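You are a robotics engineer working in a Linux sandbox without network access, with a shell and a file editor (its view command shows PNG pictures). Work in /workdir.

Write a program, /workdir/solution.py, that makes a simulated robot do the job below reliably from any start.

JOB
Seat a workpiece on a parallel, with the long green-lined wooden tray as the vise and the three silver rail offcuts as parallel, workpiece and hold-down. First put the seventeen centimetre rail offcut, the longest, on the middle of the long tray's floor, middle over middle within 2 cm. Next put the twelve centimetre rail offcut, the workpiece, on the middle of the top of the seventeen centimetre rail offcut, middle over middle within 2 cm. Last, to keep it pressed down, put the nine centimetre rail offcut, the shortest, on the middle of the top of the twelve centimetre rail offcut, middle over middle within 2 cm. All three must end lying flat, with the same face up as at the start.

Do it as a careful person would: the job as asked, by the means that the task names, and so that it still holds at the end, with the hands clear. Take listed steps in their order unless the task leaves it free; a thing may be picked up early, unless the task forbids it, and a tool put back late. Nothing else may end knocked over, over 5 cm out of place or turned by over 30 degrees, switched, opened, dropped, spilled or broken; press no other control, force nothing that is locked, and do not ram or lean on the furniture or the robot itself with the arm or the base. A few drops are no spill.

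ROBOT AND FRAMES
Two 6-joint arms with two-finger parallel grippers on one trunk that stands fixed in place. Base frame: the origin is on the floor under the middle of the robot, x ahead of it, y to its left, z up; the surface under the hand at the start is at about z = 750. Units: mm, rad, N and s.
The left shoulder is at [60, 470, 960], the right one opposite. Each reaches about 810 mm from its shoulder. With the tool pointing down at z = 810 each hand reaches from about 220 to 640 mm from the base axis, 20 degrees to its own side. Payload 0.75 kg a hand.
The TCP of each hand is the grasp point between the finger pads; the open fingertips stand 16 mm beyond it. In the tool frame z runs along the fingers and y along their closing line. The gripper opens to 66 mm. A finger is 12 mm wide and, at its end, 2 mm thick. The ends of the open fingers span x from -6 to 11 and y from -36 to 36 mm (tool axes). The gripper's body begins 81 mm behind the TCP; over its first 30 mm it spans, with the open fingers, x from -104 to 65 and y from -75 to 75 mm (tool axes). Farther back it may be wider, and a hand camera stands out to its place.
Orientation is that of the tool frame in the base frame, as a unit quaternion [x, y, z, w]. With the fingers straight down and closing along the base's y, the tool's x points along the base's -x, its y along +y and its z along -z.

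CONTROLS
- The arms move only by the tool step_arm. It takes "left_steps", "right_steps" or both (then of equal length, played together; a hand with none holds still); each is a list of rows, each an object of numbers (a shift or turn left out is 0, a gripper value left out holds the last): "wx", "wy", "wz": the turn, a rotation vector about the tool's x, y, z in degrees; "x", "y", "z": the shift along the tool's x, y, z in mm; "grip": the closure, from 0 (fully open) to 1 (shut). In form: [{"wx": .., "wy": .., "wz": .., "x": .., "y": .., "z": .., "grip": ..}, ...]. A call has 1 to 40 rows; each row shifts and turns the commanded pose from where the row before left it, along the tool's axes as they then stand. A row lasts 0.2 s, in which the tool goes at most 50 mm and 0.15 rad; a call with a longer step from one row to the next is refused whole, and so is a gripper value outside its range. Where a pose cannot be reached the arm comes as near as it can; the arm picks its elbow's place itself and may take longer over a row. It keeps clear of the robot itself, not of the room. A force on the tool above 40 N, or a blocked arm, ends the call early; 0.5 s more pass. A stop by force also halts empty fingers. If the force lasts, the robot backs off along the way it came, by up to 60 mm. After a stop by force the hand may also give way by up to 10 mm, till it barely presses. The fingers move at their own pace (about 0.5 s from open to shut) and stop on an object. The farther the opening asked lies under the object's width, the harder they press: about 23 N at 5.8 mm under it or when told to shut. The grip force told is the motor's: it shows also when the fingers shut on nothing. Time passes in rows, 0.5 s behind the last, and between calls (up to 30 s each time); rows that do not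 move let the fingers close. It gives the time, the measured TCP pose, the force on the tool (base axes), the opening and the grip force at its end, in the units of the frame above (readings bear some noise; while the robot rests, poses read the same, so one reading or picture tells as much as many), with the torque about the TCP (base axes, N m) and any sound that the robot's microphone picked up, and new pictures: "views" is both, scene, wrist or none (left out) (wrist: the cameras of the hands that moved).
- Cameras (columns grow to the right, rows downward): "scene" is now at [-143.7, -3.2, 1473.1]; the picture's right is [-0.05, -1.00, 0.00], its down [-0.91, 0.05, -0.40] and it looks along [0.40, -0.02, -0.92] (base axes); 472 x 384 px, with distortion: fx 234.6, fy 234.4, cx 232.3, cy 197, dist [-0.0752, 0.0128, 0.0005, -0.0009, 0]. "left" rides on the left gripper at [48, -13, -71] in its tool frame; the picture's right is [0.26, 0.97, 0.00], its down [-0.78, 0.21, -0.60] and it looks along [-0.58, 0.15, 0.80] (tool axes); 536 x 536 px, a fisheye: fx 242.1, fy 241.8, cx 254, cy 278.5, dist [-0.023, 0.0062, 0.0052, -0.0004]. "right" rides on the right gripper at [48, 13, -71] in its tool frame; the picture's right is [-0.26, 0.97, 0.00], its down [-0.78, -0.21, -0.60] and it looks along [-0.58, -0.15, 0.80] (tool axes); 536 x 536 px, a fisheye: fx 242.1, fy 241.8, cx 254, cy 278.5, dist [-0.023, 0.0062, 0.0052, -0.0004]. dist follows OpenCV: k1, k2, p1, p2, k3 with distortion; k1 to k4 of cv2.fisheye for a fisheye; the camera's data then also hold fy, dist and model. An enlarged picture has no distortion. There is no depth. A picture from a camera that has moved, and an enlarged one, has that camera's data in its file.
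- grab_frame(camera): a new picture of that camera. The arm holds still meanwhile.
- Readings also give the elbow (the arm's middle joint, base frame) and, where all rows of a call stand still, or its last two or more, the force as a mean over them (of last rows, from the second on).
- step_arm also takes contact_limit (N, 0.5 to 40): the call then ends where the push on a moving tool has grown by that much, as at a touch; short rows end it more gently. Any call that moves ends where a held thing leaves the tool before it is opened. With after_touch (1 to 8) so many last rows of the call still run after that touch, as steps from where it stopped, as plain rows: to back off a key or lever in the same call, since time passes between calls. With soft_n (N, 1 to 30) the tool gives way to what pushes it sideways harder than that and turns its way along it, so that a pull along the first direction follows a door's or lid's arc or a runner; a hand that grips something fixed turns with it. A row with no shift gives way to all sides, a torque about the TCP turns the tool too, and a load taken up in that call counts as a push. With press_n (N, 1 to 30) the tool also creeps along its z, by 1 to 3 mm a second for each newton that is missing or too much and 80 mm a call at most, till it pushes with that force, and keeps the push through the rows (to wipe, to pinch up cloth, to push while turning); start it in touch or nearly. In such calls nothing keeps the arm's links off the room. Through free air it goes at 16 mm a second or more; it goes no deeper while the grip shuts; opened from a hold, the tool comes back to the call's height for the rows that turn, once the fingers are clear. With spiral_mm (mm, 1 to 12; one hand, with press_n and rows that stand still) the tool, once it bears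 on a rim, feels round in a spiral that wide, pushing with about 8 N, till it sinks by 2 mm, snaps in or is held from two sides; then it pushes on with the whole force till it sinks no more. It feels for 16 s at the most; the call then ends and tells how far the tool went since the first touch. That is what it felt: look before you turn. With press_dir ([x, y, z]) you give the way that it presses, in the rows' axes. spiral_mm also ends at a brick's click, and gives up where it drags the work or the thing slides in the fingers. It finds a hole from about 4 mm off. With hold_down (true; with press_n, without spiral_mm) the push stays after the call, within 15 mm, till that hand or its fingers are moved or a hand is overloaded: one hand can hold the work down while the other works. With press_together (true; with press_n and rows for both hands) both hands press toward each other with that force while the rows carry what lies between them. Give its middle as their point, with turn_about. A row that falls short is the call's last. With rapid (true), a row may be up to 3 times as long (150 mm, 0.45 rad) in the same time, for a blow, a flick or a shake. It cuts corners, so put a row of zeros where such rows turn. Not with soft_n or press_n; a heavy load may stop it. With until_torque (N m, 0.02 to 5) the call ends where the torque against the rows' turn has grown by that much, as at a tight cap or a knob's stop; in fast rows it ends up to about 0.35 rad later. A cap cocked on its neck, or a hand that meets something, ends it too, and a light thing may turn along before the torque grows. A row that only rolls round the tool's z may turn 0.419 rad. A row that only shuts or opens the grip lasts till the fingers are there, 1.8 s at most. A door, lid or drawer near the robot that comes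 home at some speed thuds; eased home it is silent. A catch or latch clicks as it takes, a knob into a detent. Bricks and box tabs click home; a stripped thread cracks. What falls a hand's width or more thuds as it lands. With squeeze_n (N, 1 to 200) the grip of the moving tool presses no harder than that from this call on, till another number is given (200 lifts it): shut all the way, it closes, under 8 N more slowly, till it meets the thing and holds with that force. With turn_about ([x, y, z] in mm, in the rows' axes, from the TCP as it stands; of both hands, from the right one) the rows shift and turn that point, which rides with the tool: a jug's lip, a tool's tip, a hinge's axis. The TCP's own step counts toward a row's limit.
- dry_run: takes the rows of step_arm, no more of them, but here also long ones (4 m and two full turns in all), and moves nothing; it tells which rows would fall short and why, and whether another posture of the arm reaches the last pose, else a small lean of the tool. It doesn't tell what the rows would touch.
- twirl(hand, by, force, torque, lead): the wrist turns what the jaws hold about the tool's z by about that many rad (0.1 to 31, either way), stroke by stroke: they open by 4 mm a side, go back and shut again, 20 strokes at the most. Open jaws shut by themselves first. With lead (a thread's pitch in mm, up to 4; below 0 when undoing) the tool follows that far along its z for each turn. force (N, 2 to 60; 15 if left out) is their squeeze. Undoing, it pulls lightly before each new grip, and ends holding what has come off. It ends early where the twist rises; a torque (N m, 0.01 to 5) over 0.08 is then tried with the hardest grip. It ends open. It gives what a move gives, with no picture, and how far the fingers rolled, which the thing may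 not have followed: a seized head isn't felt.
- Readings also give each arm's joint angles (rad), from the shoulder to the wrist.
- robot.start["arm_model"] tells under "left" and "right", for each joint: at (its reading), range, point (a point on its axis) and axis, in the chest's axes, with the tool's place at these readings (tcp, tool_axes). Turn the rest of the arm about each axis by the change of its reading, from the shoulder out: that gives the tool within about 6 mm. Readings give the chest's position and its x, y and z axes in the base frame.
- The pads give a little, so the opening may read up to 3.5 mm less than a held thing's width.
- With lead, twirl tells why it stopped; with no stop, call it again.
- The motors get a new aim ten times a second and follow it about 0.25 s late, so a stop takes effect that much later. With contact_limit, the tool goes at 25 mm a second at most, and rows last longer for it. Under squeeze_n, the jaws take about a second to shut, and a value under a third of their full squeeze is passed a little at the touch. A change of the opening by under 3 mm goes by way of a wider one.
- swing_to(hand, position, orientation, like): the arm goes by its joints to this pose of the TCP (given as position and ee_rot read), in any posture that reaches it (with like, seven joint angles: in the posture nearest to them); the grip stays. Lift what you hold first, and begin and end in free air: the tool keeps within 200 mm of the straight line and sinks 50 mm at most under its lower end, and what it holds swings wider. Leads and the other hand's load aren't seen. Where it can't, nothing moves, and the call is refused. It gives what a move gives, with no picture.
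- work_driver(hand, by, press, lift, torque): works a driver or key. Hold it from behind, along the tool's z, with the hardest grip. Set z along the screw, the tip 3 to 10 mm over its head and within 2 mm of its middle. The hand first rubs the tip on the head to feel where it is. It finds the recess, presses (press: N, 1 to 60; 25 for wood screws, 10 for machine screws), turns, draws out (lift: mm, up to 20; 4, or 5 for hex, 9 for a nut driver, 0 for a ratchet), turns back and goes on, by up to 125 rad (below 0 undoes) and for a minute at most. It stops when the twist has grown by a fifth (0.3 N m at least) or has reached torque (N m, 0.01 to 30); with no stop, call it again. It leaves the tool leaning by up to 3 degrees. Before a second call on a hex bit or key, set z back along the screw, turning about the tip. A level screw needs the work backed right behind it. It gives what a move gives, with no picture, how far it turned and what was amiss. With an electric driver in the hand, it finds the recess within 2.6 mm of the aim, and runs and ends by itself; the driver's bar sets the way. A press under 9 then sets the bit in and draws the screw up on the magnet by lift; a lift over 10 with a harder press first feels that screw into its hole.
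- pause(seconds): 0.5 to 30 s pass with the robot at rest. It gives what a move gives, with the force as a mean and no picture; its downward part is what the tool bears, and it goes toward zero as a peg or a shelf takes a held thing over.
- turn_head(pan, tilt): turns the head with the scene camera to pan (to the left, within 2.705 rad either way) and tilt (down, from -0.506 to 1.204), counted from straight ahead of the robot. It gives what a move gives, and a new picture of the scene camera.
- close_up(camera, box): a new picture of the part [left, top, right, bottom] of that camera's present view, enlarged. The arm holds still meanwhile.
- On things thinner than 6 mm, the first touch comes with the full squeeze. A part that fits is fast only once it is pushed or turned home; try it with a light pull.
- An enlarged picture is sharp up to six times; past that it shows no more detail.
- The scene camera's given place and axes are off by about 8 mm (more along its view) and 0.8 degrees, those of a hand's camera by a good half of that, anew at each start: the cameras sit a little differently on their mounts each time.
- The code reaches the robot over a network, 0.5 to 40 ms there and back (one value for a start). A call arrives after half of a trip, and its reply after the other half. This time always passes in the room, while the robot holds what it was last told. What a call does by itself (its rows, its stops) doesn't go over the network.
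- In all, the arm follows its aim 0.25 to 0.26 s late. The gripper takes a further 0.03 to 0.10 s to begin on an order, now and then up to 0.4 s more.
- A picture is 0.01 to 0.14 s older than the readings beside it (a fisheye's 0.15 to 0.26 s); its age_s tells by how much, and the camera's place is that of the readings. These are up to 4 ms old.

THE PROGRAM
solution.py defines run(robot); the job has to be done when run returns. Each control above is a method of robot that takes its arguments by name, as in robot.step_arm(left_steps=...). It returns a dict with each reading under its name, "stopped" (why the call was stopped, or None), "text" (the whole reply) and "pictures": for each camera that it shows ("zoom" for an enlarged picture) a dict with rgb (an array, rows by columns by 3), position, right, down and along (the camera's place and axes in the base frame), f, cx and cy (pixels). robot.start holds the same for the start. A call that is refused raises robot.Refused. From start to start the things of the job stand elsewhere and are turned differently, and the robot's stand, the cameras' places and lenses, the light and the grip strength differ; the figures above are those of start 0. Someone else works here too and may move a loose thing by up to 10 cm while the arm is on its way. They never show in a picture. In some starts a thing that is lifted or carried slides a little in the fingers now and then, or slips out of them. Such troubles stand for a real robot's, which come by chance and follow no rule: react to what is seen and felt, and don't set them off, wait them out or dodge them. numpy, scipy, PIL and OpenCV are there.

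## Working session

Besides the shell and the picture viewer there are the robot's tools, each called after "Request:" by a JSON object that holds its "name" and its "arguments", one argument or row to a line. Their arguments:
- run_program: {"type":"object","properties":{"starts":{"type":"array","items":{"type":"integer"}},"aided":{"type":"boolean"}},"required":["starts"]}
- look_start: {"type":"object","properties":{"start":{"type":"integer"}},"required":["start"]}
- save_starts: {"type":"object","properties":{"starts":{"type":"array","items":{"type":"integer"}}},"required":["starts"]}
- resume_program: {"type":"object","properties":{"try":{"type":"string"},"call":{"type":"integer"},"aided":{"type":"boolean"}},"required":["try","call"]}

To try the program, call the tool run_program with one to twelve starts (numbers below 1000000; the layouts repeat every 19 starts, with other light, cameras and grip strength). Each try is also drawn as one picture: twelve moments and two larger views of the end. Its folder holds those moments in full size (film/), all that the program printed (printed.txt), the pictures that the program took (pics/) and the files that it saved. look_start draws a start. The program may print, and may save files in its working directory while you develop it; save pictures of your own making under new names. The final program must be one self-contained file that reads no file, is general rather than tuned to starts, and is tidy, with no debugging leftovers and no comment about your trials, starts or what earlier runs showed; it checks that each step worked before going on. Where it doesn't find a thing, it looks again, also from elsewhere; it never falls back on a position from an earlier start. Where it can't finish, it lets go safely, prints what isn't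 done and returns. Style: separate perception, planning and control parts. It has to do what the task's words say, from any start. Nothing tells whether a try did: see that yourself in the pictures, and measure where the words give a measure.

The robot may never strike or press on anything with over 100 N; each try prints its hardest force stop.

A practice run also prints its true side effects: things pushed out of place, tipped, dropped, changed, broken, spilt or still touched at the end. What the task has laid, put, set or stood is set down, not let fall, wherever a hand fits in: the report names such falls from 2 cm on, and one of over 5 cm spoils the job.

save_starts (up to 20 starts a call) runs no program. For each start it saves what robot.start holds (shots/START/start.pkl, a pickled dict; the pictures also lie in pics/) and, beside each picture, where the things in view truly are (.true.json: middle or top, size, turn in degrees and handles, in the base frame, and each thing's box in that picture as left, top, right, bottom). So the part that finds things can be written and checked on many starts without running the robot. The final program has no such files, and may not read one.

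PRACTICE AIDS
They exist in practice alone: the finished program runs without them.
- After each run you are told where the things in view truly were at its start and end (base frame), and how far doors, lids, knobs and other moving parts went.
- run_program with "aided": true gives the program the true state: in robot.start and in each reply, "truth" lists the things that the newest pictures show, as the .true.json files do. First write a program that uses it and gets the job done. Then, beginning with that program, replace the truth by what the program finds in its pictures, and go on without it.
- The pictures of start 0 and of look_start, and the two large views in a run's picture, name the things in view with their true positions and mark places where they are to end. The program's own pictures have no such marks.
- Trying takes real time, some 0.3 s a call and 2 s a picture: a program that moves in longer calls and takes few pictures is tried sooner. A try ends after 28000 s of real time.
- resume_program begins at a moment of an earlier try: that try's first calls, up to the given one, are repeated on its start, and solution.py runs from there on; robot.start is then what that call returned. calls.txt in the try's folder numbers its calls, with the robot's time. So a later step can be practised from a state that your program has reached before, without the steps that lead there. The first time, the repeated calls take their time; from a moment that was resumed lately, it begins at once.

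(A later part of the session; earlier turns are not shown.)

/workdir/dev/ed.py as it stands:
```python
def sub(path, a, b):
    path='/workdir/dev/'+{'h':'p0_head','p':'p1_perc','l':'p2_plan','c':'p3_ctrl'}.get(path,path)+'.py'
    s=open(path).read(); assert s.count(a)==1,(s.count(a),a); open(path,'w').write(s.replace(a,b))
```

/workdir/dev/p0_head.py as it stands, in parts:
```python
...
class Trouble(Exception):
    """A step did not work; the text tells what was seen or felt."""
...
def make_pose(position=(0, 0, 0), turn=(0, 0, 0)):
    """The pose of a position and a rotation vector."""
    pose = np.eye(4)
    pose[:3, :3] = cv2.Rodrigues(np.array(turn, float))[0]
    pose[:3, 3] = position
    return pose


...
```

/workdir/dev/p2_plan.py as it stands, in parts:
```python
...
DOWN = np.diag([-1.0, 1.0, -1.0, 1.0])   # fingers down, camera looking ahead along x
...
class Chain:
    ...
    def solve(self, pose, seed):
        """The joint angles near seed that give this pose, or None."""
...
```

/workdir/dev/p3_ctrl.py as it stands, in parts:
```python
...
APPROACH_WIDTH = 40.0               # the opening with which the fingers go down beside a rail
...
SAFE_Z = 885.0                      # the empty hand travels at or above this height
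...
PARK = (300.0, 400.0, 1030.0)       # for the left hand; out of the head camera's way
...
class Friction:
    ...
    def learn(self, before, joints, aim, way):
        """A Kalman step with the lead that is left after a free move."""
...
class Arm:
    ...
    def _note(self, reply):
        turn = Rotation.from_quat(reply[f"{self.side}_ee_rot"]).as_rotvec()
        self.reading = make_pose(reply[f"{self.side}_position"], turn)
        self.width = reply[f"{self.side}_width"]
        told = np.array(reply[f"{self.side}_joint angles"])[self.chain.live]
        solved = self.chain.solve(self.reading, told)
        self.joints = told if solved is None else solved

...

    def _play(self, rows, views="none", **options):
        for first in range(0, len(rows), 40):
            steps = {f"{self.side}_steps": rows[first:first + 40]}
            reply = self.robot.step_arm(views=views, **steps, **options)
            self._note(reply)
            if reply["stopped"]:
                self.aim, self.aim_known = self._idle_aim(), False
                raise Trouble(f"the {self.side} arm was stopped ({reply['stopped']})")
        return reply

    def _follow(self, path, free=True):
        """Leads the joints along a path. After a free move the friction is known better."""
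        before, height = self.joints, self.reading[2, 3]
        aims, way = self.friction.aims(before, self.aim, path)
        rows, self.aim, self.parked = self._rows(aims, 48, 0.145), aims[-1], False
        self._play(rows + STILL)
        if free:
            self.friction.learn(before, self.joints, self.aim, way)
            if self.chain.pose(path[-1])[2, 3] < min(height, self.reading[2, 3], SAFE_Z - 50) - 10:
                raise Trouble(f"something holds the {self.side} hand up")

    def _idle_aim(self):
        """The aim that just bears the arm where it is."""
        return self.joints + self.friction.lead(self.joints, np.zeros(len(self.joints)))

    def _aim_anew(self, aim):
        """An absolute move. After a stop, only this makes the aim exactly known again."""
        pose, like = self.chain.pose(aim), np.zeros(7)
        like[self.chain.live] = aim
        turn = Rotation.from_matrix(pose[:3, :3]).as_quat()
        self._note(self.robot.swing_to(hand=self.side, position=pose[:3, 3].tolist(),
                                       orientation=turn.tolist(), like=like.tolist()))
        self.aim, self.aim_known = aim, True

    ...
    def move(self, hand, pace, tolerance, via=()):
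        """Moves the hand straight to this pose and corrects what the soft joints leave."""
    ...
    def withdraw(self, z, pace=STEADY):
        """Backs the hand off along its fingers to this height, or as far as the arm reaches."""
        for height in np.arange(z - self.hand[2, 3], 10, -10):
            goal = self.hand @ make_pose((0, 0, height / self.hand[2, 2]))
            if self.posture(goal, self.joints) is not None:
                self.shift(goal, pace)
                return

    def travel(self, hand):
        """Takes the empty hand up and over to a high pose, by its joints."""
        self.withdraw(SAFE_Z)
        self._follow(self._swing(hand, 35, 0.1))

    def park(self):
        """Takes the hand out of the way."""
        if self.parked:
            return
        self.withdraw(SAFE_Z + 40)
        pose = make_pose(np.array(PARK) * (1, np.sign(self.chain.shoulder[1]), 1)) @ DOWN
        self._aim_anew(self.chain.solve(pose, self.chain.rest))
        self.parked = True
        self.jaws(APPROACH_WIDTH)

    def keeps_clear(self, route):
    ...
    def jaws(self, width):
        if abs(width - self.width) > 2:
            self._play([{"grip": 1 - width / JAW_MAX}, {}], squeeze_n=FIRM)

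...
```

```bash
cd /workdir/dev; sed -n 318,385p p3_ctrl.py; cat harness.py; cat build.sh; cat ed.py
```

```text
class Job:
    """What is known of the bench, and the steps that build the stack."""

    def __init__(self, robot):
        self.robot = robot
        self.arms = [Arm(robot, "left"), Arm(robot, "right")]
        self.tray = None
        self.tray_seen_by = None    # each arm sees it a few mm elsewhere
        self.level = 0              # how many rails are seated
        self.seats = [make_pose((0, 0, HALF))]      # by level, in the tray's frame
        self.stack_in_doubt = False
        self.loose = {}             # the other rails' poses, by length
        self.vacant = []            # where the head saw a rail and a hand found none
        self.attempts = [0] * len(LENGTHS)          # by level
        self.balked = None          # the arm that found no way to move the rail that is due

    @property
    def done(self):
        return self.level == len(LENGTHS)

    @property
    def length(self):
        """The length of the rail that is due."""
        return LENGTHS[self.level]

    @property
    def falls(self):
        return sum(arm.falls for arm in self.arms)

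    @property
    def detours(self):
        """How many ways to pass over in the due step: what fails twice is done another way."""
        return self.attempts[self.level] // 2

    def park(self):
        for arm in self.arms:
            arm.park()

    def nearest(self, point):
        """The arms, the one whose shoulder is nearer to this point first."""
        return sorted(self.arms, key=lambda arm: np.linalg.norm(arm.chain.shoulder[:2] - point))

    # -- finding things

    def hand_view(self, arm, point, height=180):
        for other in self.arms:
            if other is not arm:
                other.park()
        hand = vantage(arm, point, height)
        if hand is None:
            raise Trouble(f"the {arm.side} hand cannot look at {np.round(point)}")
        arm.travel(hand)
        return arm.look()

    def views_around(self, arm, place):
        """Views of a place from above and then from its sides, as far as the arm reaches."""
        for x, y, height in np.roll(VIEWPOINTS, -self.detours, axis=0):
            point = carry(place, (x, y, 0))[:2]
            if vantage(arm, point, height) is not None:
                yield self.hand_view(arm, point, height)

    def head_views(self):
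        """Enlarged views around each of HEAD_TILES."""
        self.park()
        whole = View(self.robot.turn_head(pan=0.0, tilt=0.95)["pictures"]["scene"])
        for x, y in HEAD_TILES:
            corners = whole.project(grid((x - 240, x + 240), (y - 240, y + 240), [TABLE_Z]))


# ---- dev harness (not part of the final program)
import pickle, time, traceback, sys
np.set_printoptions(precision=1, suppress=True, linewidth=200)
_LOG = []; _T = {}; _TXT = open("trace.txt", "w")
def _p(*a): print(*a, file=_TXT, flush=True)
class _Spy:
    def __init__(self, robot):
        self._r = robot; self.start = robot.start; self.Refused = robot.Refused; self.n = 0; self.t = 0
    def __getattr__(self, name):
        def call(**k):
            r = getattr(self._r, name)(**k); self.n += 1; self.t = r.get("t", self.t)
            for t in r.get("truth", []):
                if "centre" in t: _T[t["name"].split()[0]] = t
            for sd in ("left", "right"):
                if sd + "_wrist_force" in r: _S[sd] = float(np.linalg.norm(r[sd + "_wrist_force"]))
                _S["grip" + sd] = r.get(sd + "_finger_force")
            if r.get("stopped"): _p("   STOPPED", name, r["stopped"][:70], r["left_position"], r["right_position"])
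            if name == "dry_run": _p("   dry", r["text"][:110].replace("\n", " "))
            return r
        return call
_NM = {170: "seventeen", 120: "twelve", 90: "nine"}
def _f(P): return "None" if P is None else f"{P[:3,3]} h{np.degrees(heading_of(P)):.1f} p{np.degrees(np.arcsin(P[2,0])):.1f}"
def _tr(n):
    t = _T.get(n); return f"true {t['centre']} {t.get('yaw')}" + (f" TILT{t['tilt']}" if t.get("tilt") else "") if t else ""
def _wrap(owner, name, after):
    f = owner[name] if isinstance(owner, dict) else getattr(owner, name)
    def g(*a, **k):
        r = f(*a, **k); after(r, *a, **k); return r
    if isinstance(owner, dict): owner[name] = g
    else: setattr(owner, name, g)
_G = globals(); _S = {}
_vi = View.__init__
def _vinit(self, picture):
    _vi(self, picture); self.picture = picture; self.no = len(_LOG); _LOG.append(dict(picture=picture, uses=[]))
View.__init__ = _vinit
def _use(view, kind, **k): _LOG[view.no]["uses"].append(dict(kind=kind, pose=view.pose.copy(), clear=np.packbits(view.clear > 0), truth=dict(_T), **k))
_wrap(_G, "fit_edges", lambda r, *a, **k: _S.update(fit=r, fits=_S.get("fits", [])[-2:] + [r]))
def _sup():
    f = _S["fit"]; return " ".join(f"{k[0:2]}{f.support[k]:.2f}/{f.shown[k]:.1f}" for k in ("side", "slot", "front", "back"))
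def _a_track(r, view, guess, length, play):
    _S["fit"] = next((f for f in _S["fits"][-3:] if f.pose is r), _S["fits"][-2])
    _use(view, "track", guess=guess, length=length, held=play is GRIPPED, result=r, fit=_S["fit"].pose)
    _p(f"  #{view.no} track{'H' if play is GRIPPED else 'L' if play is LYING else 'S'} {length}", _f(r), "d", None if r is None else (inverse(guess) @ r)[:3, 3], _sup(), _tr(_NM[length]))
_wrap(_G, "track_rail", _a_track)
def _a_find(r, view, middle, reach, tops, lengths, slopes):
    _use(view, "find", middle=middle, reach=reach, tops=tops, lengths=lengths, result=r)
    _p(f"  #{view.no} find", lengths, "; ".join(f"{l} {_f(p)} {_tr(_NM[l])}" for l, p in r.items()))
_wrap(_G, "find_rails", _a_find)
def _a_tray(r, view, guess, *a, **k):
    _use(view, "tray", guess=guess, result=r)
    _S["ts"] = " ".join(f"{n[0:2]}{_S['fit'].support[n]:.2f}/{_S['fit'].shown[n]:.2f}" for n in ("side", "end"))
    if r is None or not view.fisheye: _p(f"  #{view.no} tray", _f(r), _S["ts"], _tr("capture"))
_wrap(_G, "fit_tray", _a_tray)
_wrap(Arm, "true_up", lambda r, arm, view, tray: _p(f"  #{view.no} tray", _f(r), "tilt", np.degrees(turn_between(np.eye(4), arm.tilt))[:2], f"rise {arm.rise:.1f}", _S["ts"], _tr("capture")))
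def _a_miss(r, view, rail, length):
    _use(view, "track", guess=rail, length=length, held=False, result=None if r else rail, fit=_S["fit"].pose, stub=True)
    _p(f"  #{view.no} stub {length} missing {r}", "d", (inverse(rail) @ _S["fit"].pose)[:3, 3], _sup(), f"len {_S['fit'].shown['side'] * length:.0f}")
_wrap(_G, "is_missing", _a_miss)
_wrap(_G, "see_fingers", lambda r, view, tool, w: _p(f"  #{view.no} fingers", None if r is None else (inverse(tool) @ r)[:3, 3]))
def _a_follow(r, arm, path, free=True):
    _p(f"   c{arm.robot.n} t{arm.robot.t:.0f} {arm.side[0]} at", arm.hand[:3, 3], "err", arm.reading[:3, 3] - arm.chain.pose(path[-1])[:3, 3], "dq", np.round((arm.joints - path[-1]) * 1000).astype(int), "fr", np.round(arm.friction.values[1:3].ravel() * 1000).astype(int), f"w{arm.width} el{arm.joints[2]:.2f} F{_S[arm.side]:.0f}", "" if free else "feel")
_wrap(Arm, "_follow", _a_follow)
_FR = []
_ff = Arm._follow
def _follow2(arm, path, free=True):
    b, a0 = arm.joints.copy(), arm.aim.copy(); _, way = arm.friction.aims(b, arm.aim, path); _ff(arm, path, free)
    _FR.append(dict(side=arm.side, before=b, aim0=a0, path=np.array(path), way=way, aim=arm.aim.copy(), q=arm.joints.copy(), free=free, held=arm.held is not None, n=arm.robot.n))
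Arm._follow = _follow2
_wrap(Arm, "jaws", lambda r, arm, w: _p(f"   c{arm.robot.n} {arm.side[0]} jaws {w} -> {arm.width} N{_S.get('grip' + arm.side)} at", arm.hand[:3, 3]))
_wrap(Arm, "relax", lambda r, arm: _p(f"   c{arm.robot.n} {arm.side[0]} relax at", arm.hand[:3, 3]))
if hasattr(Arm, "ease_grip"): _wrap(Arm, "ease_grip", lambda r, arm: _p(f"  ease {arm.width} N{_S.get('grip' + arm.side)}"))
_wrap(Job, "see_held", lambda r, job, arm: _p("     held", _f(arm.held @ DOWN)))
def _a_plan(r, job, aside):
    p = r[0] if isinstance(r, tuple) else r
    s = f"PLAN {job.length} {p.arm.side} pitch {np.degrees(p.pitch):.0f} lean {np.degrees(p.lean):.0f} {_f(p.start)} -> {_f(p.goal)}"
    _p(s); _S.setdefault("plans", []).append(f"{job.length}{p.arm.side[0]}{np.degrees(p.pitch):.0f}" + (f"L{np.degrees(p.lean):.0f}" if p.lean else "" if p.to_seat else "relay"))
_wrap(Job, "choose_plan", _a_plan)
for _n in ("advance", "leave"):
    def _mk(f):
        def g(job):
            try: return f(job)
            except (Trouble, job.robot.Refused): raise
            except Exception: _print("CRASH", traceback.format_exc()[-600:]); _p(traceback.format_exc()); raise
        return g
    setattr(Job, _n, _mk(getattr(Job, _n)))
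_print = print
def print(*a, **k):
    if "file" not in k: _print("PRINT", *a, file=_TXT, flush=True)
    _print(*a, **k)
_run = run
def run(robot):
    spy = _Spy(robot); t0 = time.time()
    try: _run(spy)
    except Exception: _print(traceback.format_exc()[-1500:]); _p(traceback.format_exc())
    _print(" ".join(_S.get("plans", [])), *(f"TILT {n} {t['tilt']}" for n, t in _T.items() if n in _NM.values() and t.get("tilt", 0) > 3), f"calls {spy.n} pics {len(_LOG)} t {spy.t:.0f} real {time.time()-t0:.0f}")
    pickle.dump(_LOG, open("log.pkl", "wb")); pickle.dump(_FR, open("fr.pkl", "wb"))
#!/bin/bash
cd /workdir
cat dev/p0_head.py dev/p1_perc.py dev/p2_plan.py dev/p3_ctrl.py > solution.py
for extra in "$@"; do cat dev/$extra.py >> solution.py; done
python -m py_compile solution.py && wc -l solution.py
def sub(path, a, b):
    path='/workdir/dev/'+{'h':'p0_head','p':'p1_perc','l':'p2_plan','c':'p3_ctrl'}.get(path,path)+'.py'
    s=open(path).read(); assert s.count(a)==1,(s.count(a),a); open(path,'w').write(s.replace(a,b))
```

```bash
cd /workdir/dev; cat p0_head.py p2_plan.py
```

```text
"""Seat a workpiece on a parallel: stack three rail offcuts in the middle of the long tray.

The head camera finds the tray and the rails roughly. The hand cameras then fit models of
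them to the edges in their pictures and guide each grasp and each set-down.

Lengths are mm and angles rad. A pose is a 4x4 matrix. A rail's frame lies in its middle and
the tray's in the middle of its floor, each with x along its length and z up.
"""
from dataclasses import dataclass, replace
from itertools import islice, product

import cv2
import numpy as np
from scipy.ndimage import gaussian_filter1d, maximum_filter1d
from scipy.optimize import least_squares
from scipy.spatial.transform import Rotation

LENGTHS = (170, 120, 90)            # the rails, from the bottom of the stack up
SIDE = 25.0                         # a rail's width and height
HALF = SIDE / 2
SLOT = 3.6                          # half the width of the slot in each face of a rail
TABLE_Z = 750.0
FLOOR_Z = 755.0                     # the tray's floor
FLOOR_HALF = (117.0, 57.0)
TRAY_HALF = (125.0, 65.0)
RIM = 11.0                          # the rim's height over the floor
JAW_MAX = 66.0
DEG = np.pi / 180
FLIP = np.diag([-1.0, -1.0, 1.0, 1.0])   # a rail or the tray, end for end


class Trouble(Exception):
    """A step did not work; the text tells what was seen or felt."""


# ----------------------------------------------------------------------------- geometry

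def make_pose(position=(0, 0, 0), turn=(0, 0, 0)):
    """The pose of a position and a rotation vector."""
    pose = np.eye(4)
    pose[:3, :3] = cv2.Rodrigues(np.array(turn, float))[0]
    pose[:3, 3] = position
    return pose


def level_pose(position, heading):
    return make_pose(position, (0, 0, heading))


def inverse(pose):
    result = np.eye(4)
    result[:3, :3] = pose[:3, :3].T
    result[:3, 3] = -pose[:3, :3].T @ pose[:3, 3]
    return result


def carry(pose, points):
    """Points given in the frame of the pose, in the outer frame."""
    return np.asarray(points, float) @ pose[:3, :3].T + pose[:3, 3]


def raised(pose, height):
    return make_pose((0, 0, height)) @ pose


def heading_of(pose):
    return np.arctan2(pose[1, 0], pose[0, 0])


def tilt_of(pose):
    return np.arccos(np.clip(pose[2, 2], -1, 1))


def levelled(pose):
    return level_pose(pose[:3, 3], heading_of(pose))


def aligned(pose, other):
    """The pose or its end-for-end twin, whichever points more like the other pose."""
    return pose if pose[:3, 0] @ other[:3, 0] >= 0 else pose @ FLIP


def turn_between(start, goal):
    """The rotation vector, in the outer frame, that turns start into goal."""
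    return Rotation.from_matrix(goal[:3, :3] @ start[:3, :3].T).as_rotvec()


def distance(one, other):
    """The horizontal distance of two poses."""
    return float(np.hypot(*(one[:2, 3] - other[:2, 3])))


def straight_path(start, goal, step, turn_step):
    """Evenly spaced poses after start, up to and with goal."""
    shift, turn = goal[:3, 3] - start[:3, 3], turn_between(start, goal)
    count = max(1, int(np.ceil(max(np.linalg.norm(shift) / step,
                                   np.linalg.norm(turn) / turn_step))))
    path = []
    for part in np.arange(1, count + 1) / count:
        pose = make_pose(turn=turn * part) @ start
        pose[:3, 3] = start[:3, 3] + shift * part
        path.append(pose)
    return path


def grid(*axes):
    """All combinations of the values, one in each row."""
    return np.array(list(product(*axes)), float)



# ----------------------------------------------------------------------------- planning

PAD = np.array([3.0, 0.0, 6.0])     # the middle of the pads' contact, in the tool frame
DOWN = np.diag([-1.0, 1.0, -1.0, 1.0])   # fingers down, camera looking ahead along x
SHOULDER, ELBOW, WRIST = 1, 2, 4    # places in the list of an arm's six joints
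ROOM, LEAST_ROOM = 0.095, 0.06      # that a plan leaves to the joints' stops
PITCHES = np.array([0, 5, 10, 15, 20, 25, 30, -5, -10]) * DEG
LEANS = np.arange(0, 31, 5) * DEG
APPROACH = 110.0                    # the hand comes and goes along its fingers for so long
CARRY_GAP = 22.0                    # between a carried rail and the top of the stack
HOVER_GAP = 11.0                    # under a rail that is being lined up with its seat
LOWEST_CARRY = TABLE_Z + 42 + HALF  # clears the small things on the table
SPOT_GAP = 40.0                     # from the tray's wall to a rail that is laid aside


class Chain:
    """An arm's kinematics, from the model that the robot gives."""

    def __init__(self, model, chest):
        self.live = [i for i, axis in enumerate(model["axis"]) if any(axis)]
        axes = np.array(model["axis"])[self.live] @ chest[:3, :3].T
        self.axes = axes / np.linalg.norm(axes, axis=1, keepdims=True)
        self.points = carry(chest, np.array(model["point"])[self.live])
        self.rest = np.array(model["at"])[self.live]
        self.low, self.high = np.array(model["range"])[self.live].T
        turn = Rotation.from_matrix(np.array(model["tool_axes"]).T).as_rotvec()
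        self.tool = chest @ make_pose(model["tcp"], turn)
        self.shoulder = self.points[SHOULDER]
        self.wrist = carry(inverse(self.tool), self.points[WRIST])
        links = np.diff(self.points[[SHOULDER, ELBOW, WRIST]], axis=0)
        self.span = np.linalg.norm(links, axis=1).sum()

    def _links(self, joints):
        links = [np.eye(4)]
        for axis, point, angle in zip(self.axes, self.points, joints - self.rest):
            step = make_pose(turn=axis * angle)
            step[:3, 3] = point - step[:3, :3] @ point
            links.append(links[-1] @ step)
        return np.array(links[1:])

    def pose(self, joints):
        return self._links(joints)[-1] @ self.tool

    def solve(self, pose, seed):
        """The joint angles near seed that give this pose, or None."""
        if np.linalg.norm(carry(pose, self.wrist) - self.shoulder) > self.span:
            return None
        joints = np.array(seed, float)
        for _ in range(30):
            links = self._links(joints)
            now = links[-1] @ self.tool
            error = np.concatenate([pose[:3, 3] - now[:3, 3], 200 * turn_between(now, pose)])
            if np.abs(error).max() < 0.02:
                return (joints + np.pi) % (2 * np.pi) - np.pi
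            axes = np.einsum("kij,kj->ki", links[:, :3, :3], self.axes)
            points = np.einsum("kij,kj->ki", links[:, :3, :3], self.points) + links[:, :3, 3]
            jacobian = np.hstack([np.cross(axes, now[:3, 3] - points), 200 * axes]).T
            step = np.linalg.lstsq(jacobian, error, rcond=1e-4)[0]
            joints += step * min(1, 0.4 / np.abs(step[:-1]).max(initial=1e-9))
        return None

    def allows(self, joints, room):
        """Whether the joints keep this room to their stops and from being stretched out."""
        return (joints is not None and min(joints[ELBOW] - 0.3, joints[WRIST]) > 5 * room
                and (joints > self.low + room).all() and (joints < self.high - room).all())


@dataclass
class Plan:
    """How one arm moves a rail from start to goal. The hand faces along the rail's x."""
    arm: "Arm"
    start: np.ndarray
    goal: np.ndarray
    seat: np.ndarray                # where the rail belongs in the end; the goal may be a stop
    room: float                     # that the joints keep to their stops
    pitch: float                    # the fingers point ahead by this much, to reach farther
    lean: float = 0.0               # and aside at the start, to get under the robot's deck
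    askew: float = 35 * DEG         # the least angle at which the rail crosses the tray's rim

    @property
    def to_seat(self):
        return distance(self.goal, self.seat) < 1

    def hand(self, rail, back=0.0):
        """The hand's pose that grips this rail's middle, or one so far back from it."""
        grip = make_pose((0, 0, 2.5 + 14 * np.tan(abs(self.lean))), (0, -self.pitch, 0))
        return rail @ grip @ DOWN @ make_pose(-PAD - (0, 0, back))

    @property
    def taken(self):
        """The rail's pose once the fingers, which may lean, have turned it square to them."""
        return self.start @ make_pose(turn=(self.lean, 0, 0))

    def aloft(self, rail):
        """The pose over this one at which the rail is carried: low, but clear of the stack."""
        level = round((self.seat[2, 3] - FLOOR_Z - HALF) / SIDE)
        axis = np.outer(np.linspace(-0.5, 0.5, 21), (LENGTHS[level], 0, 0))
        local = np.abs(carry(inverse(self.seat) @ rail, axis))
        heights = [LOWEST_CARRY, self.start[2, 3] + CARRY_GAP]
        for below, length in enumerate(LENGTHS[:level]):
            gap = np.hypot(np.maximum(local[:, 0] - length / 2, 0), local[:, 1] / 2).min()
            over = self.seat[2, 3] - (level - below - 1) * SIDE + CARRY_GAP
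            heights.append(over - max(gap - HALF, 0))
        return at_height(rail, max(heights))

    def stops(self):
        """The corners of the rail's way, up to one from which the camera sees the tray's end.

        A rail that slips and lands along an edge rolls onto another face. So it crosses the
        rim at an angle, and it comes over the stack lengthwise.
        """
        stops = [self.goal @ make_pose((-20 - 150 * self.pitch, 0, 0))] if self.to_seat else []
        if stops and self.seat[2, 3] > FLOOR_Z + SIDE and distance(self.start, self.seat) > 40:
            stops.insert(0, self.goal @ make_pose((-TRAY_HALF[0] - 25, 0, 0)))
        stops = stops or [self.goal]
        lifted = levelled(self.taken @ make_pose((0, 0, APPROACH)))
        stops = [lifted, *across_rim(lifted, stops[0], self.seat, self.askew), *stops]
        return [self.aloft(stop) for stop in stops]

    def way(self):
        """The carried rail's poses, close together, through all the stops."""
        stops = self.stops()
        legs = (straight_path(start, goal, 18, 0.08) for start, goal in zip(stops, stops[1:]))
        return [stops[0], *(self.aloft(rail) for leg in legs for rail in leg)]

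    def route(self):
        """The hand's poses, from the approach to the retreat."""
        rails = [self.taken, *self.stops(), self.aloft(self.goal), self.goal]
        return [self.hand(self.taken, APPROACH), *map(self.hand, rails),
                self.hand(self.goal, APPROACH)]

    def strain(self):
        """How awkward the arm's postures are on the route; inf if it cannot take them."""
        postures = []
        for hand in self.route():
            postures.append(self.arm.posture(hand, postures[-1] if postures else None, self.room))
            if postures[-1] is None:
                return np.inf
        postures = np.array(postures)
        if np.abs(np.diff(postures, axis=0)).max() > 0.9 * np.pi:
            return np.inf
        roll = postures[:, -1]
        return (max(6 * self.pitch, -12 * self.pitch) + 1 / postures[:, ELBOW].min()
                + 0.15 * np.abs(roll).max() + 0.2 * np.abs(np.diff(roll)).sum())


def at_height(pose, z):
    return level_pose((*pose[:2, 3], z), heading_of(pose))


def across_rim(start, goal, tray, angle):
    """The pose, if one is needed, that turns a rail across the rim where its way leads in."""
    for pose in straight_path(start, at_height(goal, start[2, 3]), 4, 1):
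        local = inverse(tray) @ pose
        inside = TRAY_HALF - np.abs(local[:2, 3])
        if inside.min() > 12:
            break
        if inside.min() > 4:
            wall = inside.argmin()
            nose_in = -np.sign(local[wall, 3] * local[wall, 1])
            lacking = angle - np.arcsin(-np.sign(local[wall, 3]) * local[wall, 0])
            turned = pose @ level_pose((0, 0, 0), nose_in * lacking)
            return [turned] if 0 < lacking < 1.8 * angle else []
    return []


def vantage(arm, point, height):
    """A hand pose from which the camera sees this point, clear of the fingers, or None."""
    way = np.asarray(point) - arm.chain.shoulder[:2]
    facing = level_pose((*point, TABLE_Z), np.arctan2(way[1], way[0]))
    for pitch in np.arange(0, 51, 5) * DEG:
        hand = facing @ make_pose(turn=(0, -pitch, 0)) @ make_pose((38, 0, height)) @ DOWN
        if arm.posture(hand, room=ROOM) is not None:
            return hand
    return None


def transfers(arms, start, goal, seat, room=ROOM):
    """The ways, easiest first, in which these arms can carry a rail from start to goal."""
    plans = []
    for arm, first, last in product(arms, (start, start @ FLIP), (goal, goal @ FLIP)):
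        pitched = (Plan(arm, first, last, seat, room, pitch) for pitch in PITCHES)
        plans += islice((plan for plan in pitched if plan.strain() < np.inf), 1)
    return sorted(plans, key=Plan.strain)


def relays(arm, arms, start, spots, seat, room):
    """The ways, easiest first, to those spots from which one of the arms can reach the seat."""
    pairs = []
    for spot in spots:
        there = transfers([arm], start, spot, seat, room)[:1]
        pairs += product(there, transfers(arms, spot, seat, seat, room)[:1] if there else [])
    return [there for there, _ in sorted(pairs, key=lambda pair: sum(map(Plan.strain, pair)))]


def first_workable(plans, passed=0):
    """The first plan that keeps clear of the robot, leaning away from it if need be, or None.

    So many plans are passed over and come last.
    """
    plans = list(np.roll(plans[:4], -passed))
    tight = [replace(plan, askew=0.0, lean=-plan.start[0, 1] * angle,
                     pitch=max(plan.pitch - plan.start[0, 0] * angle, PITCHES.min()))
             for angle, plan in product(LEANS, plans)]
    for plan in plans + tight:
        if plan.strain() < np.inf and plan.arm.keeps_clear(plan.route()):
            return plan
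    return None


def spots_around_tray():
    """Poses in the tray's frame where a rail might be laid on the table, next to a wall."""
    spots = []
    for quarter, side in product((0, 1), (0, 2)):
        wall = level_pose((0, 0, TABLE_Z + HALF - FLOOR_Z), (quarter + side) * np.pi / 2)
        slides = np.arange(-90, 91, 30) if quarter == 0 else (-30, 0, 30)
        spots += [wall @ make_pose((x, TRAY_HALF[1 - quarter] + SPOT_GAP, 0)) for x in slides]
    return spots


def is_seated(rail, seat):
    """Whether a rail lies flat on its seat, well within the job's 2 cm and safe from tipping."""
    along, across, up = np.abs(carry(inverse(seat), rail[:3, 3]))
    return along < 13 and across < 6 and up < 7 and tilt_of(rail) < 6 * DEG


def resting(rail):
    """A measured rail, taken as level unless it clearly lies aslant."""
    return levelled(rail) if tilt_of(rail) < 6 * DEG else rail


def misalignment(rail, seat):
    """How far (mm) a rail over its seat is off across it, or in the lie of its ends."""
    local = np.abs(inverse(seat) @ rail)
    return max(local[0, 3] / 2, local[1, 3], 40 * local[1, 0], 30 * local[2, 0])
```

```bash
cd /workdir/dev && PYTHONPATH=. python - <<'EOF'
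from ed import sub
sub('c', '''    def _play(self, rows, views="none", **options):
        for first in range(0, len(rows), 40):
            steps = {f"{self.side}_steps": rows[first:first + 40]}
            reply = self.robot.step_arm(views=views, **steps, **options)
            self._note(reply)
            if reply["stopped"]:
                self.aim, self.aim_known = self._idle_aim(), False
                raise Trouble(f"the {self.side} arm was stopped ({reply['stopped']})")
        return reply
''', '''    def _heed(self, reply):
        """Takes in the reply to a move. A stop leaves the aim known only roughly."""
        self._note(reply)
        if reply["stopped"]:
            self.aim, self.aim_known = self._idle_aim(), False
            raise Trouble(f"the {self.side} arm was stopped ({reply['stopped']})")

    def _play(self, rows, views="none", **options):
        for first in range(0, len(rows), 40):
            steps = {f"{self.side}_steps": rows[first:first + 40]}
            reply = self.robot.step_arm(views=views, **steps, **options)
            self._heed(reply)
        return reply
''')
sub('c', '''        if free:
            self.friction.learn(before, self.joints, self.aim, way)
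            if self.chain.pose(path[-1])[2, 3] < min(height, self.reading[2, 3], SAFE_Z - 50) - 10:
                raise Trouble(f"something holds the {self.side} hand up")
''', '''        if not free:
            return
        wanted = self.chain.pose(path[-1])[:3, 3]
        if np.linalg.norm(wanted - self.reading[:3, 3]) > 35:
            self._aim_anew(self._idle_aim())
            raise Trouble(f"the {self.side} arm does not follow")
        if self.aim_known:
            self.friction.learn(before, self.joints, self.aim, way)
        if wanted[2] < min(height, self.reading[2, 3], SAFE_Z - 50) - 10:
            raise Trouble(f"something holds the {self.side} hand up")
''')
sub('c', '''        self._note(self.robot.swing_to(hand=self.side, position=pose[:3, 3].tolist(),
                                       orientation=turn.tolist(), like=like.tolist()))
''', '''        self._heed(self.robot.swing_to(hand=self.side, position=pose[:3, 3].tolist(),
                                       orientation=turn.tolist(), like=like.tolist()))
''')
sub('c', '''        self.withdraw(SAFE_Z + 40)
        pose = make_pose(np.array(PARK) * (1, np.sign(self.chain.shoulder[1]), 1)) @ DOWN
        self._aim_anew(self.chain.solve(pose, self.chain.rest))
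        self.parked = True
        self.jaws(APPROACH_WIDTH)
''', '''        self.travel(make_pose(np.array(PARK) * (1, np.sign(self.chain.shoulder[1]), 1)) @ DOWN)
        self._aim_anew(self._idle_aim())
        self.jaws(APPROACH_WIDTH)
        self.parked = True
''')
EOF
./build.sh harness; sed -n 140,185p p3_ctrl.py
```

```text
1621 solution.py
        for before, after in zip(poses, poses[1:]):
            change = inverse(before) @ after
            values = [*change[:3, 3], *np.degrees(turn_between(np.eye(4), change))]
            rows.append(dict(zip(("x", "y", "z", "wx", "wy", "wz"), map(float, values))))
        return rows

    def _heed(self, reply):
        """Takes in the reply to a move. A stop leaves the aim known only roughly."""
        self._note(reply)
        if reply["stopped"]:
            self.aim, self.aim_known = self._idle_aim(), False
            raise Trouble(f"the {self.side} arm was stopped ({reply['stopped']})")

    def _play(self, rows, views="none", **options):
        for first in range(0, len(rows), 40):
            steps = {f"{self.side}_steps": rows[first:first + 40]}
            reply = self.robot.step_arm(views=views, **steps, **options)
            self._heed(reply)
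        return reply

    def _follow(self, path, free=True):
        """Leads the joints along a path. After a free move the friction is known better."""
        before, height = self.joints, self.reading[2, 3]
        aims, way = self.friction.aims(before, self.aim, path)
        rows, self.aim, self.parked = self._rows(aims, 48, 0.145), aims[-1], False
        self._play(rows + STILL)
        if not free:
            return
        wanted = self.chain.pose(path[-1])[:3, 3]
        if np.linalg.norm(wanted - self.reading[:3, 3]) > 35:
            self._aim_anew(self._idle_aim())
            raise Trouble(f"the {self.side} arm does not follow")
        if self.aim_known:
            self.friction.learn(before, self.joints, self.aim, way)
        if wanted[2] < min(height, self.reading[2, 3], SAFE_Z - 50) - 10:
            raise Trouble(f"something holds the {self.side} hand up")

    def _idle_aim(self):
        """The aim that just bears the arm where it is."""
        return self.joints + self.friction.lead(self.joints, np.zeros(len(self.joints)))

    def _aim_anew(self, aim):
        """An absolute move. After a stop, only this makes the aim exactly known again."""
        pose, like = self.chain.pose(aim), np.zeros(7)
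        like[self.chain.live] = aim
        turn = Rotation.from_matrix(pose[:3, :3]).as_quat()
```

```bash
cd /workdir/dev && PYTHONPATH=. python - <<'EOF'
from ed import sub
s=open('p3_ctrl.py').read()
s=s.replace("self._aim_anew(self._idle_aim())","self._aim_anew()")
open('p3_ctrl.py','w').write(s)
sub('c','''    def _aim_anew(self, aim):
        """An absolute move. After a stop, only this makes the aim exactly known again."""
        pose, like = self.chain.pose(aim), np.zeros(7)
        like[self.chain.live] = aim
''','''    def _aim_anew(self):
        """An absolute move to where the arm is. Only this makes the aim exactly known."""
        aim, like = self._idle_aim(), np.zeros(7)
        pose, like[self.chain.live] = self.chain.pose(aim), aim
''')
EOF
grep -n "_aim_anew" *.py | grep -v old; ./build.sh harness; awk 'length>100' p*_*.py
```

```text
p3_ctrl.py:170:            self._aim_anew()
p3_ctrl.py:181:    def _aim_anew(self):
p3_ctrl.py:236:        self._aim_anew()
p3_ctrl.py:286:            self._aim_anew()
1621 solution.py
```

Request:
{"name": "run_program", "arguments": {
  "starts": [74,75,76,77,78,79,80,81,82,83,88,95],
  "aided": true
}}

```text
start 74: the program ran to its end; ended at 237 s after 156 calls; force stops 0; side effects: none; picture: runs/044_start74/film.png
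truly, at the start (base frame, mm): seventeen centimetre rail offcut middle [288.0, -83.0, 763.0], turned 0.0 degrees; capture tray top [380.0, 0.0, 755.0], turned 0.0 degrees; twelve centimetre rail offcut middle [403.0, -174.0, 763.0], turned -90.0 degrees; nine centimetre rail offcut middle [423.0, 239.0, 763.0], turned -90.0 degrees; sponge middle [550.0, 265.0, 766.0]; capture tray middle [380.0, 0.0, 758.0], turned 0.0 degrees; eraser middle [515.0, -135.0, 756.0], turned -15.0 degrees; clock minutes button middle [521.0, -209.0, 771.0], slid to -0.0 (shut 0.0, open 3.0); clock start button middle [521.0, -248.0, 771.0], slid to -0.0 (shut 0.0, open 3.0); weighing tray middle [430.0, 420.0, 758.0], turned -90.0 degrees; kitchen scale tare button middle [564.0, 365.0, 769.0], slid to -0.0 (shut 0.0, open 2.0); clock rocker middle [569.0, -270.0, 813.0], turned to -6.0 degrees (shut -6.0, open 6.0); clock reset button middle [521.0, -287.0, 771.0], slid to -0.0 (shut 0.0, open 3.0); score card middle [560.0, -40.0, 750.0], turned -86.0 degrees; chess clock middle [563.0, -270.0, 779.0], turned -90.0 degrees; rubber stamp middle [670.0, 90.0, 789.0], turned -80.0 degrees
truly, at the end (base frame, mm): seventeen centimetre rail offcut middle [381.0, 2.0, 768.0], turned 0.0 degrees; capture tray top [380.0, 0.0, 755.0], turned 0.0 degrees; twelve centimetre rail offcut middle [380.0, 2.0, 793.0], turned 0.0 degrees; nine centimetre rail offcut middle [380.0, -2.0, 818.0], turned -179.0 degrees; weighing tray middle [430.0, 420.0, 758.0], turned -90.0 degrees; clock rocker middle [569.0, -270.0, 813.0], turned to -6.0 degrees (shut -6.0, open 6.0); kitchen scale tare button middle [564.0, 365.0, 769.0], slid to -0.0 (shut 0.0, open 2.0); clock start button middle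 [521.0, -248.0, 771.0], slid to -0.0 (shut 0.0, open 3.0); sponge middle [550.0, 265.0, 766.0]; clock minutes button middle [521.0, -209.0, 771.0], slid to -0.0 (shut 0.0, open 3.0); chess clock middle [563.0, -270.0, 779.0], turned -90.0 degrees; black king middle [608.0, -563.0, 834.0], turned -96.0 degrees; battery lid middle [610.0, -270.0, 778.0], turned to -0.0 degrees (shut 0.0, open 88.0); black pawn middle [663.0, -512.0, 813.0], turned -90.0 degrees; eraser middle [515.0, -135.0, 756.0], turned -15.0 degrees; kitchen scale middle [650.0, 420.0, 759.0], turned -90.0 degrees
truly, parts that move: clock minutes button slides from 0 (shut) to 3 (open) mm: -0 at the start, -0 to -0 on the way, -0 at the end; clock start button slides from 0 (shut) to 3 (open) mm: -0 at the start, -0 to -0 on the way, -0 at the end; kitchen scale tare button slides from 0 (shut) to 2 (open) mm: -0 at the start, -0 to -0 on the way, -0 at the end; clock rocker turns from -6 (shut) to 6 (open) degrees: -6 at the start, -6 to -6 on the way, -6 at the end; clock reset button slides from 0 (shut) to 3 (open) mm: -0 at the start, -0 to -0 on the way, -0 at the end; clock power switch slides from 0 (shut) to 14 (open) mm: 14 at the start, 14 to 14 on the way, 14 at the end; battery lid catch slides from 0 (shut) to 9 (open) mm: 0 at the start, 0 to 0 on the way, 0 at the end; battery lid turns from 0 (shut) to 88 (open) degrees: -0 at the start, -0 to -0 on the way, -0 at the end
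Setback: the fingers are not around the rail's middle.
The three rails are stacked in the middle of the tray.
170r0 120r5 90l5 90l5 calls 156 pics 40 t 237 real 336

start 75: the program ran to its end; ended at 321 s after 204 calls; force stops 0; side effects: none; picture: runs/044_start75/film.png
truly, at the start (base frame, mm): seventeen centimetre rail offcut middle [405.0, -33.0, 763.0], turned 0.0 degrees; capture tray top [530.0, 50.0, 755.0], turned 0.0 degrees; twelve centimetre rail offcut middle [531.0, -223.0, 763.0], turned -90.0 degrees; nine centimetre rail offcut middle [405.0, 319.0, 763.0], turned -90.0 degrees; capture tray middle [530.0, 50.0, 758.0], turned 0.0 degrees; sponge middle [700.0, 315.0, 766.0]; weighing tray middle [580.0, 470.0, 758.0], turned -90.0 degrees; score card middle [710.0, 10.0, 750.0], turned -86.0 degrees; kitchen scale tare button middle [714.0, 415.0, 769.0], slid to -0.0 (shut 0.0, open 2.0); eraser middle [665.0, -85.0, 756.0], turned -15.0 degrees; clock rocker middle [719.0, -220.0, 813.0], turned to -6.0 degrees (shut -6.0, open 6.0)
truly, at the end (base frame, mm): seventeen centimetre rail offcut middle [530.0, 52.0, 768.0], turned 0.0 degrees; capture tray top [530.0, 50.0, 755.0], turned 0.0 degrees; twelve centimetre rail offcut middle [531.0, 55.0, 793.0], turned 180.0 degrees; nine centimetre rail offcut middle [532.0, 57.0, 818.0], turned 0.0 degrees; weighing tray middle [580.0, 470.0, 758.0], turned -90.0 degrees
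truly, parts that move: kitchen scale tare button slides from 0 (shut) to 2 (open) mm: -0 at the start, -0 to -0 on the way, -0 at the end; clock rocker turns from -6 (shut) to 6 (open) degrees: -6 at the start, -6 to -6 on the way, -6 at the end; ink pad lid turns from 0 (shut) to 130 (open) degrees: -0 at the start, -0 to -0 on the way, -0 at the end; clock minutes button slides from 0 (shut) to 3 (open) mm: -0 at the start, -0 to -0 on the way, -0 at the end; clock start button slides from 0 (shut) to 3 (open) mm: -0 at the start, -0 to -0 on the way, -0 at the end; clock reset button slides from 0 (shut) to 3 (open) mm: -0 at the start, -0 to -0 on the way, -0 at the end; clock power switch slides from 0 (shut) to 14 (open) mm: 14 at the start, 14 to 14 on the way, 14 at the end; battery lid turns from 0 (shut) to 88 (open) degrees: -0 at the start, -0 to -0 on the way, -0 at the end
Setback: the right arm has no way to move the rail.
Setback: the rail is not seen under the hand.
The three rails are stacked in the middle of the tray.
170l25 120r0relay 120r0relay 120l25 90l25 calls 204 pics 63 t 321 real 410

start 76: the program ran to its end; ended at 216 s after 129 calls; force stops 0; side effects: none; picture: runs/044_start76/film.png
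truly, at the start (base frame, mm): seventeen centimetre rail offcut middle [246.0, 83.0, 763.0], turned 0.0 degrees; capture tray top [373.0, -53.0, 755.0], turned 3.0 degrees; twelve centimetre rail offcut middle [285.0, -267.0, 763.0], turned -90.0 degrees; nine centimetre rail offcut middle [333.0, 343.0, 763.0], turned -90.0 degrees; capture tray middle [373.0, -53.0, 758.0], turned 3.0 degrees; eraser middle [515.0, -135.0, 756.0], turned -15.0 degrees; clock minutes button middle [521.0, -209.0, 771.0], slid to -0.0 (shut 0.0, open 3.0); score card middle [560.0, -40.0, 750.0], turned -86.0 degrees; clock start button middle [521.0, -248.0, 771.0], slid to -0.0 (shut 0.0, open 3.0); clock rocker middle [569.0, -270.0, 813.0], turned to -6.0 degrees (shut -6.0, open 6.0); sponge middle [550.0, 265.0, 766.0]; chess clock middle [563.0, -270.0, 779.0], turned -90.0 degrees; pencil middle [635.0, -40.0, 754.0], turned -96.0 degrees; weighing tray middle [430.0, 420.0, 758.0], turned -90.0 degrees; kitchen scale tare button middle [564.0, 365.0, 769.0], slid to -0.0 (shut 0.0, open 2.0); rubber stamp middle [670.0, 90.0, 789.0], turned -80.0 degrees
truly, at the end (base frame, mm): seventeen centimetre rail offcut middle [375.0, -50.0, 768.0], turned 3.0 degrees; capture tray top [373.0, -53.0, 755.0], turned 3.0 degrees; twelve centimetre rail offcut middle [377.0, -49.0, 793.0], turned 4.0 degrees; nine centimetre rail offcut middle [376.0, -50.0, 818.0], turned 5.0 degrees; weighing tray middle [430.0, 420.0, 758.0], turned -90.0 degrees; clock reset button middle [521.0, -287.0, 771.0], slid to -0.0 (shut 0.0, open 3.0); clock rocker middle [569.0, -270.0, 813.0], turned to -6.0 degrees (shut -6.0, open 6.0); kitchen scale tare button middle [564.0, 365.0, 769.0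], slid to -0.0 (shut 0.0, open 2.0); clock start button middle [521.0, -248.0, 771.0], slid to -0.0 (shut 0.0, open 3.0); sponge middle [550.0, 265.0, 766.0]; clock minutes button middle [521.0, -209.0, 771.0], slid to -0.0 (shut 0.0, open 3.0); chess clock middle [563.0, -270.0, 779.0], turned -90.0 degrees; black king middle [608.0, -563.0, 834.0], turned -96.0 degrees; battery lid middle [610.0, -270.0, 778.0], turned to -0.0 degrees (shut 0.0, open 88.0); kitchen scale middle [650.0, 420.0, 759.0], turned -90.0 degrees; black pawn middle [663.0, -512.0, 813.0], turned -90.0 degrees
truly, parts that move: clock minutes button slides from 0 (shut) to 3 (open) mm: -0 at the start, -0 to -0 on the way, -0 at the end; clock start button slides from 0 (shut) to 3 (open) mm: -0 at the start, -0 to -0 on the way, -0 at the end; clock rocker turns from -6 (shut) to 6 (open) degrees: -6 at the start, -6 to -6 on the way, -6 at the end; kitchen scale tare button slides from 0 (shut) to 2 (open) mm: -0 at the start, -0 to -0 on the way, -0 at the end; battery lid turns from 0 (shut) to 88 (open) degrees: -0 at the start, -0 to -0 on the way, -0 at the end; clock reset button slides from 0 (shut) to 3 (open) mm: -0 at the start, -0 to -0 on the way, -0 at the end; battery lid catch slides from 0 (shut) to 9 (open) mm: 0 at the start, 0 to 0 on the way, 0 at the end; clock power switch slides from 0 (shut) to 14 (open) mm: 14 at the start, 14 to 14 on the way, 14 at the end
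The three rails are stacked in the middle of the tray.
170r0 120r0 90l15 calls 129 pics 31 t 216 real 296

start 77: the program ran to its end; ended at 207 s after 137 calls; force stops 0; side effects: none; picture: runs/044_start77/film.png
truly, at the start (base frame, mm): seventeen centimetre rail offcut middle [243.0, -123.0, 763.0], turned 0.0 degrees; capture tray top [333.0, -27.0, 755.0], turned -180.0 degrees; twelve centimetre rail offcut middle [384.0, -399.0, 763.0], turned -90.0 degrees; nine centimetre rail offcut middle [405.0, 224.0, 763.0], turned -90.0 degrees; clock rocker middle [569.0, -320.0, 813.0], turned to -6.0 degrees (shut -6.0, open 6.0); clock start button middle [521.0, -298.0, 771.0], slid to -0.0 (shut 0.0, open 3.0); clock minutes button middle [521.0, -259.0, 771.0], slid to -0.0 (shut 0.0, open 3.0); clock reset button middle [521.0, -337.0, 771.0], slid to -0.0 (shut 0.0, open 3.0); clock power switch middle [521.0, -385.0, 772.0], slid to 14.0 (shut 0.0, open 14.0); chess clock middle [563.0, -320.0, 779.0], turned -90.0 degrees; eraser middle [515.0, -185.0, 756.0], turned -15.0 degrees; battery lid middle [610.0, -320.0, 778.0], turned to -0.0 degrees (shut 0.0, open 88.0); battery lid catch middle [616.0, -358.0, 781.0], slid to 0.0 (shut 0.0, open 9.0); capture tray middle [333.0, -27.0, 758.0], turned -180.0 degrees; score card middle [560.0, -90.0, 750.0], turned -86.0 degrees; pencil middle [635.0, -90.0, 754.0], turned -96.0 degrees
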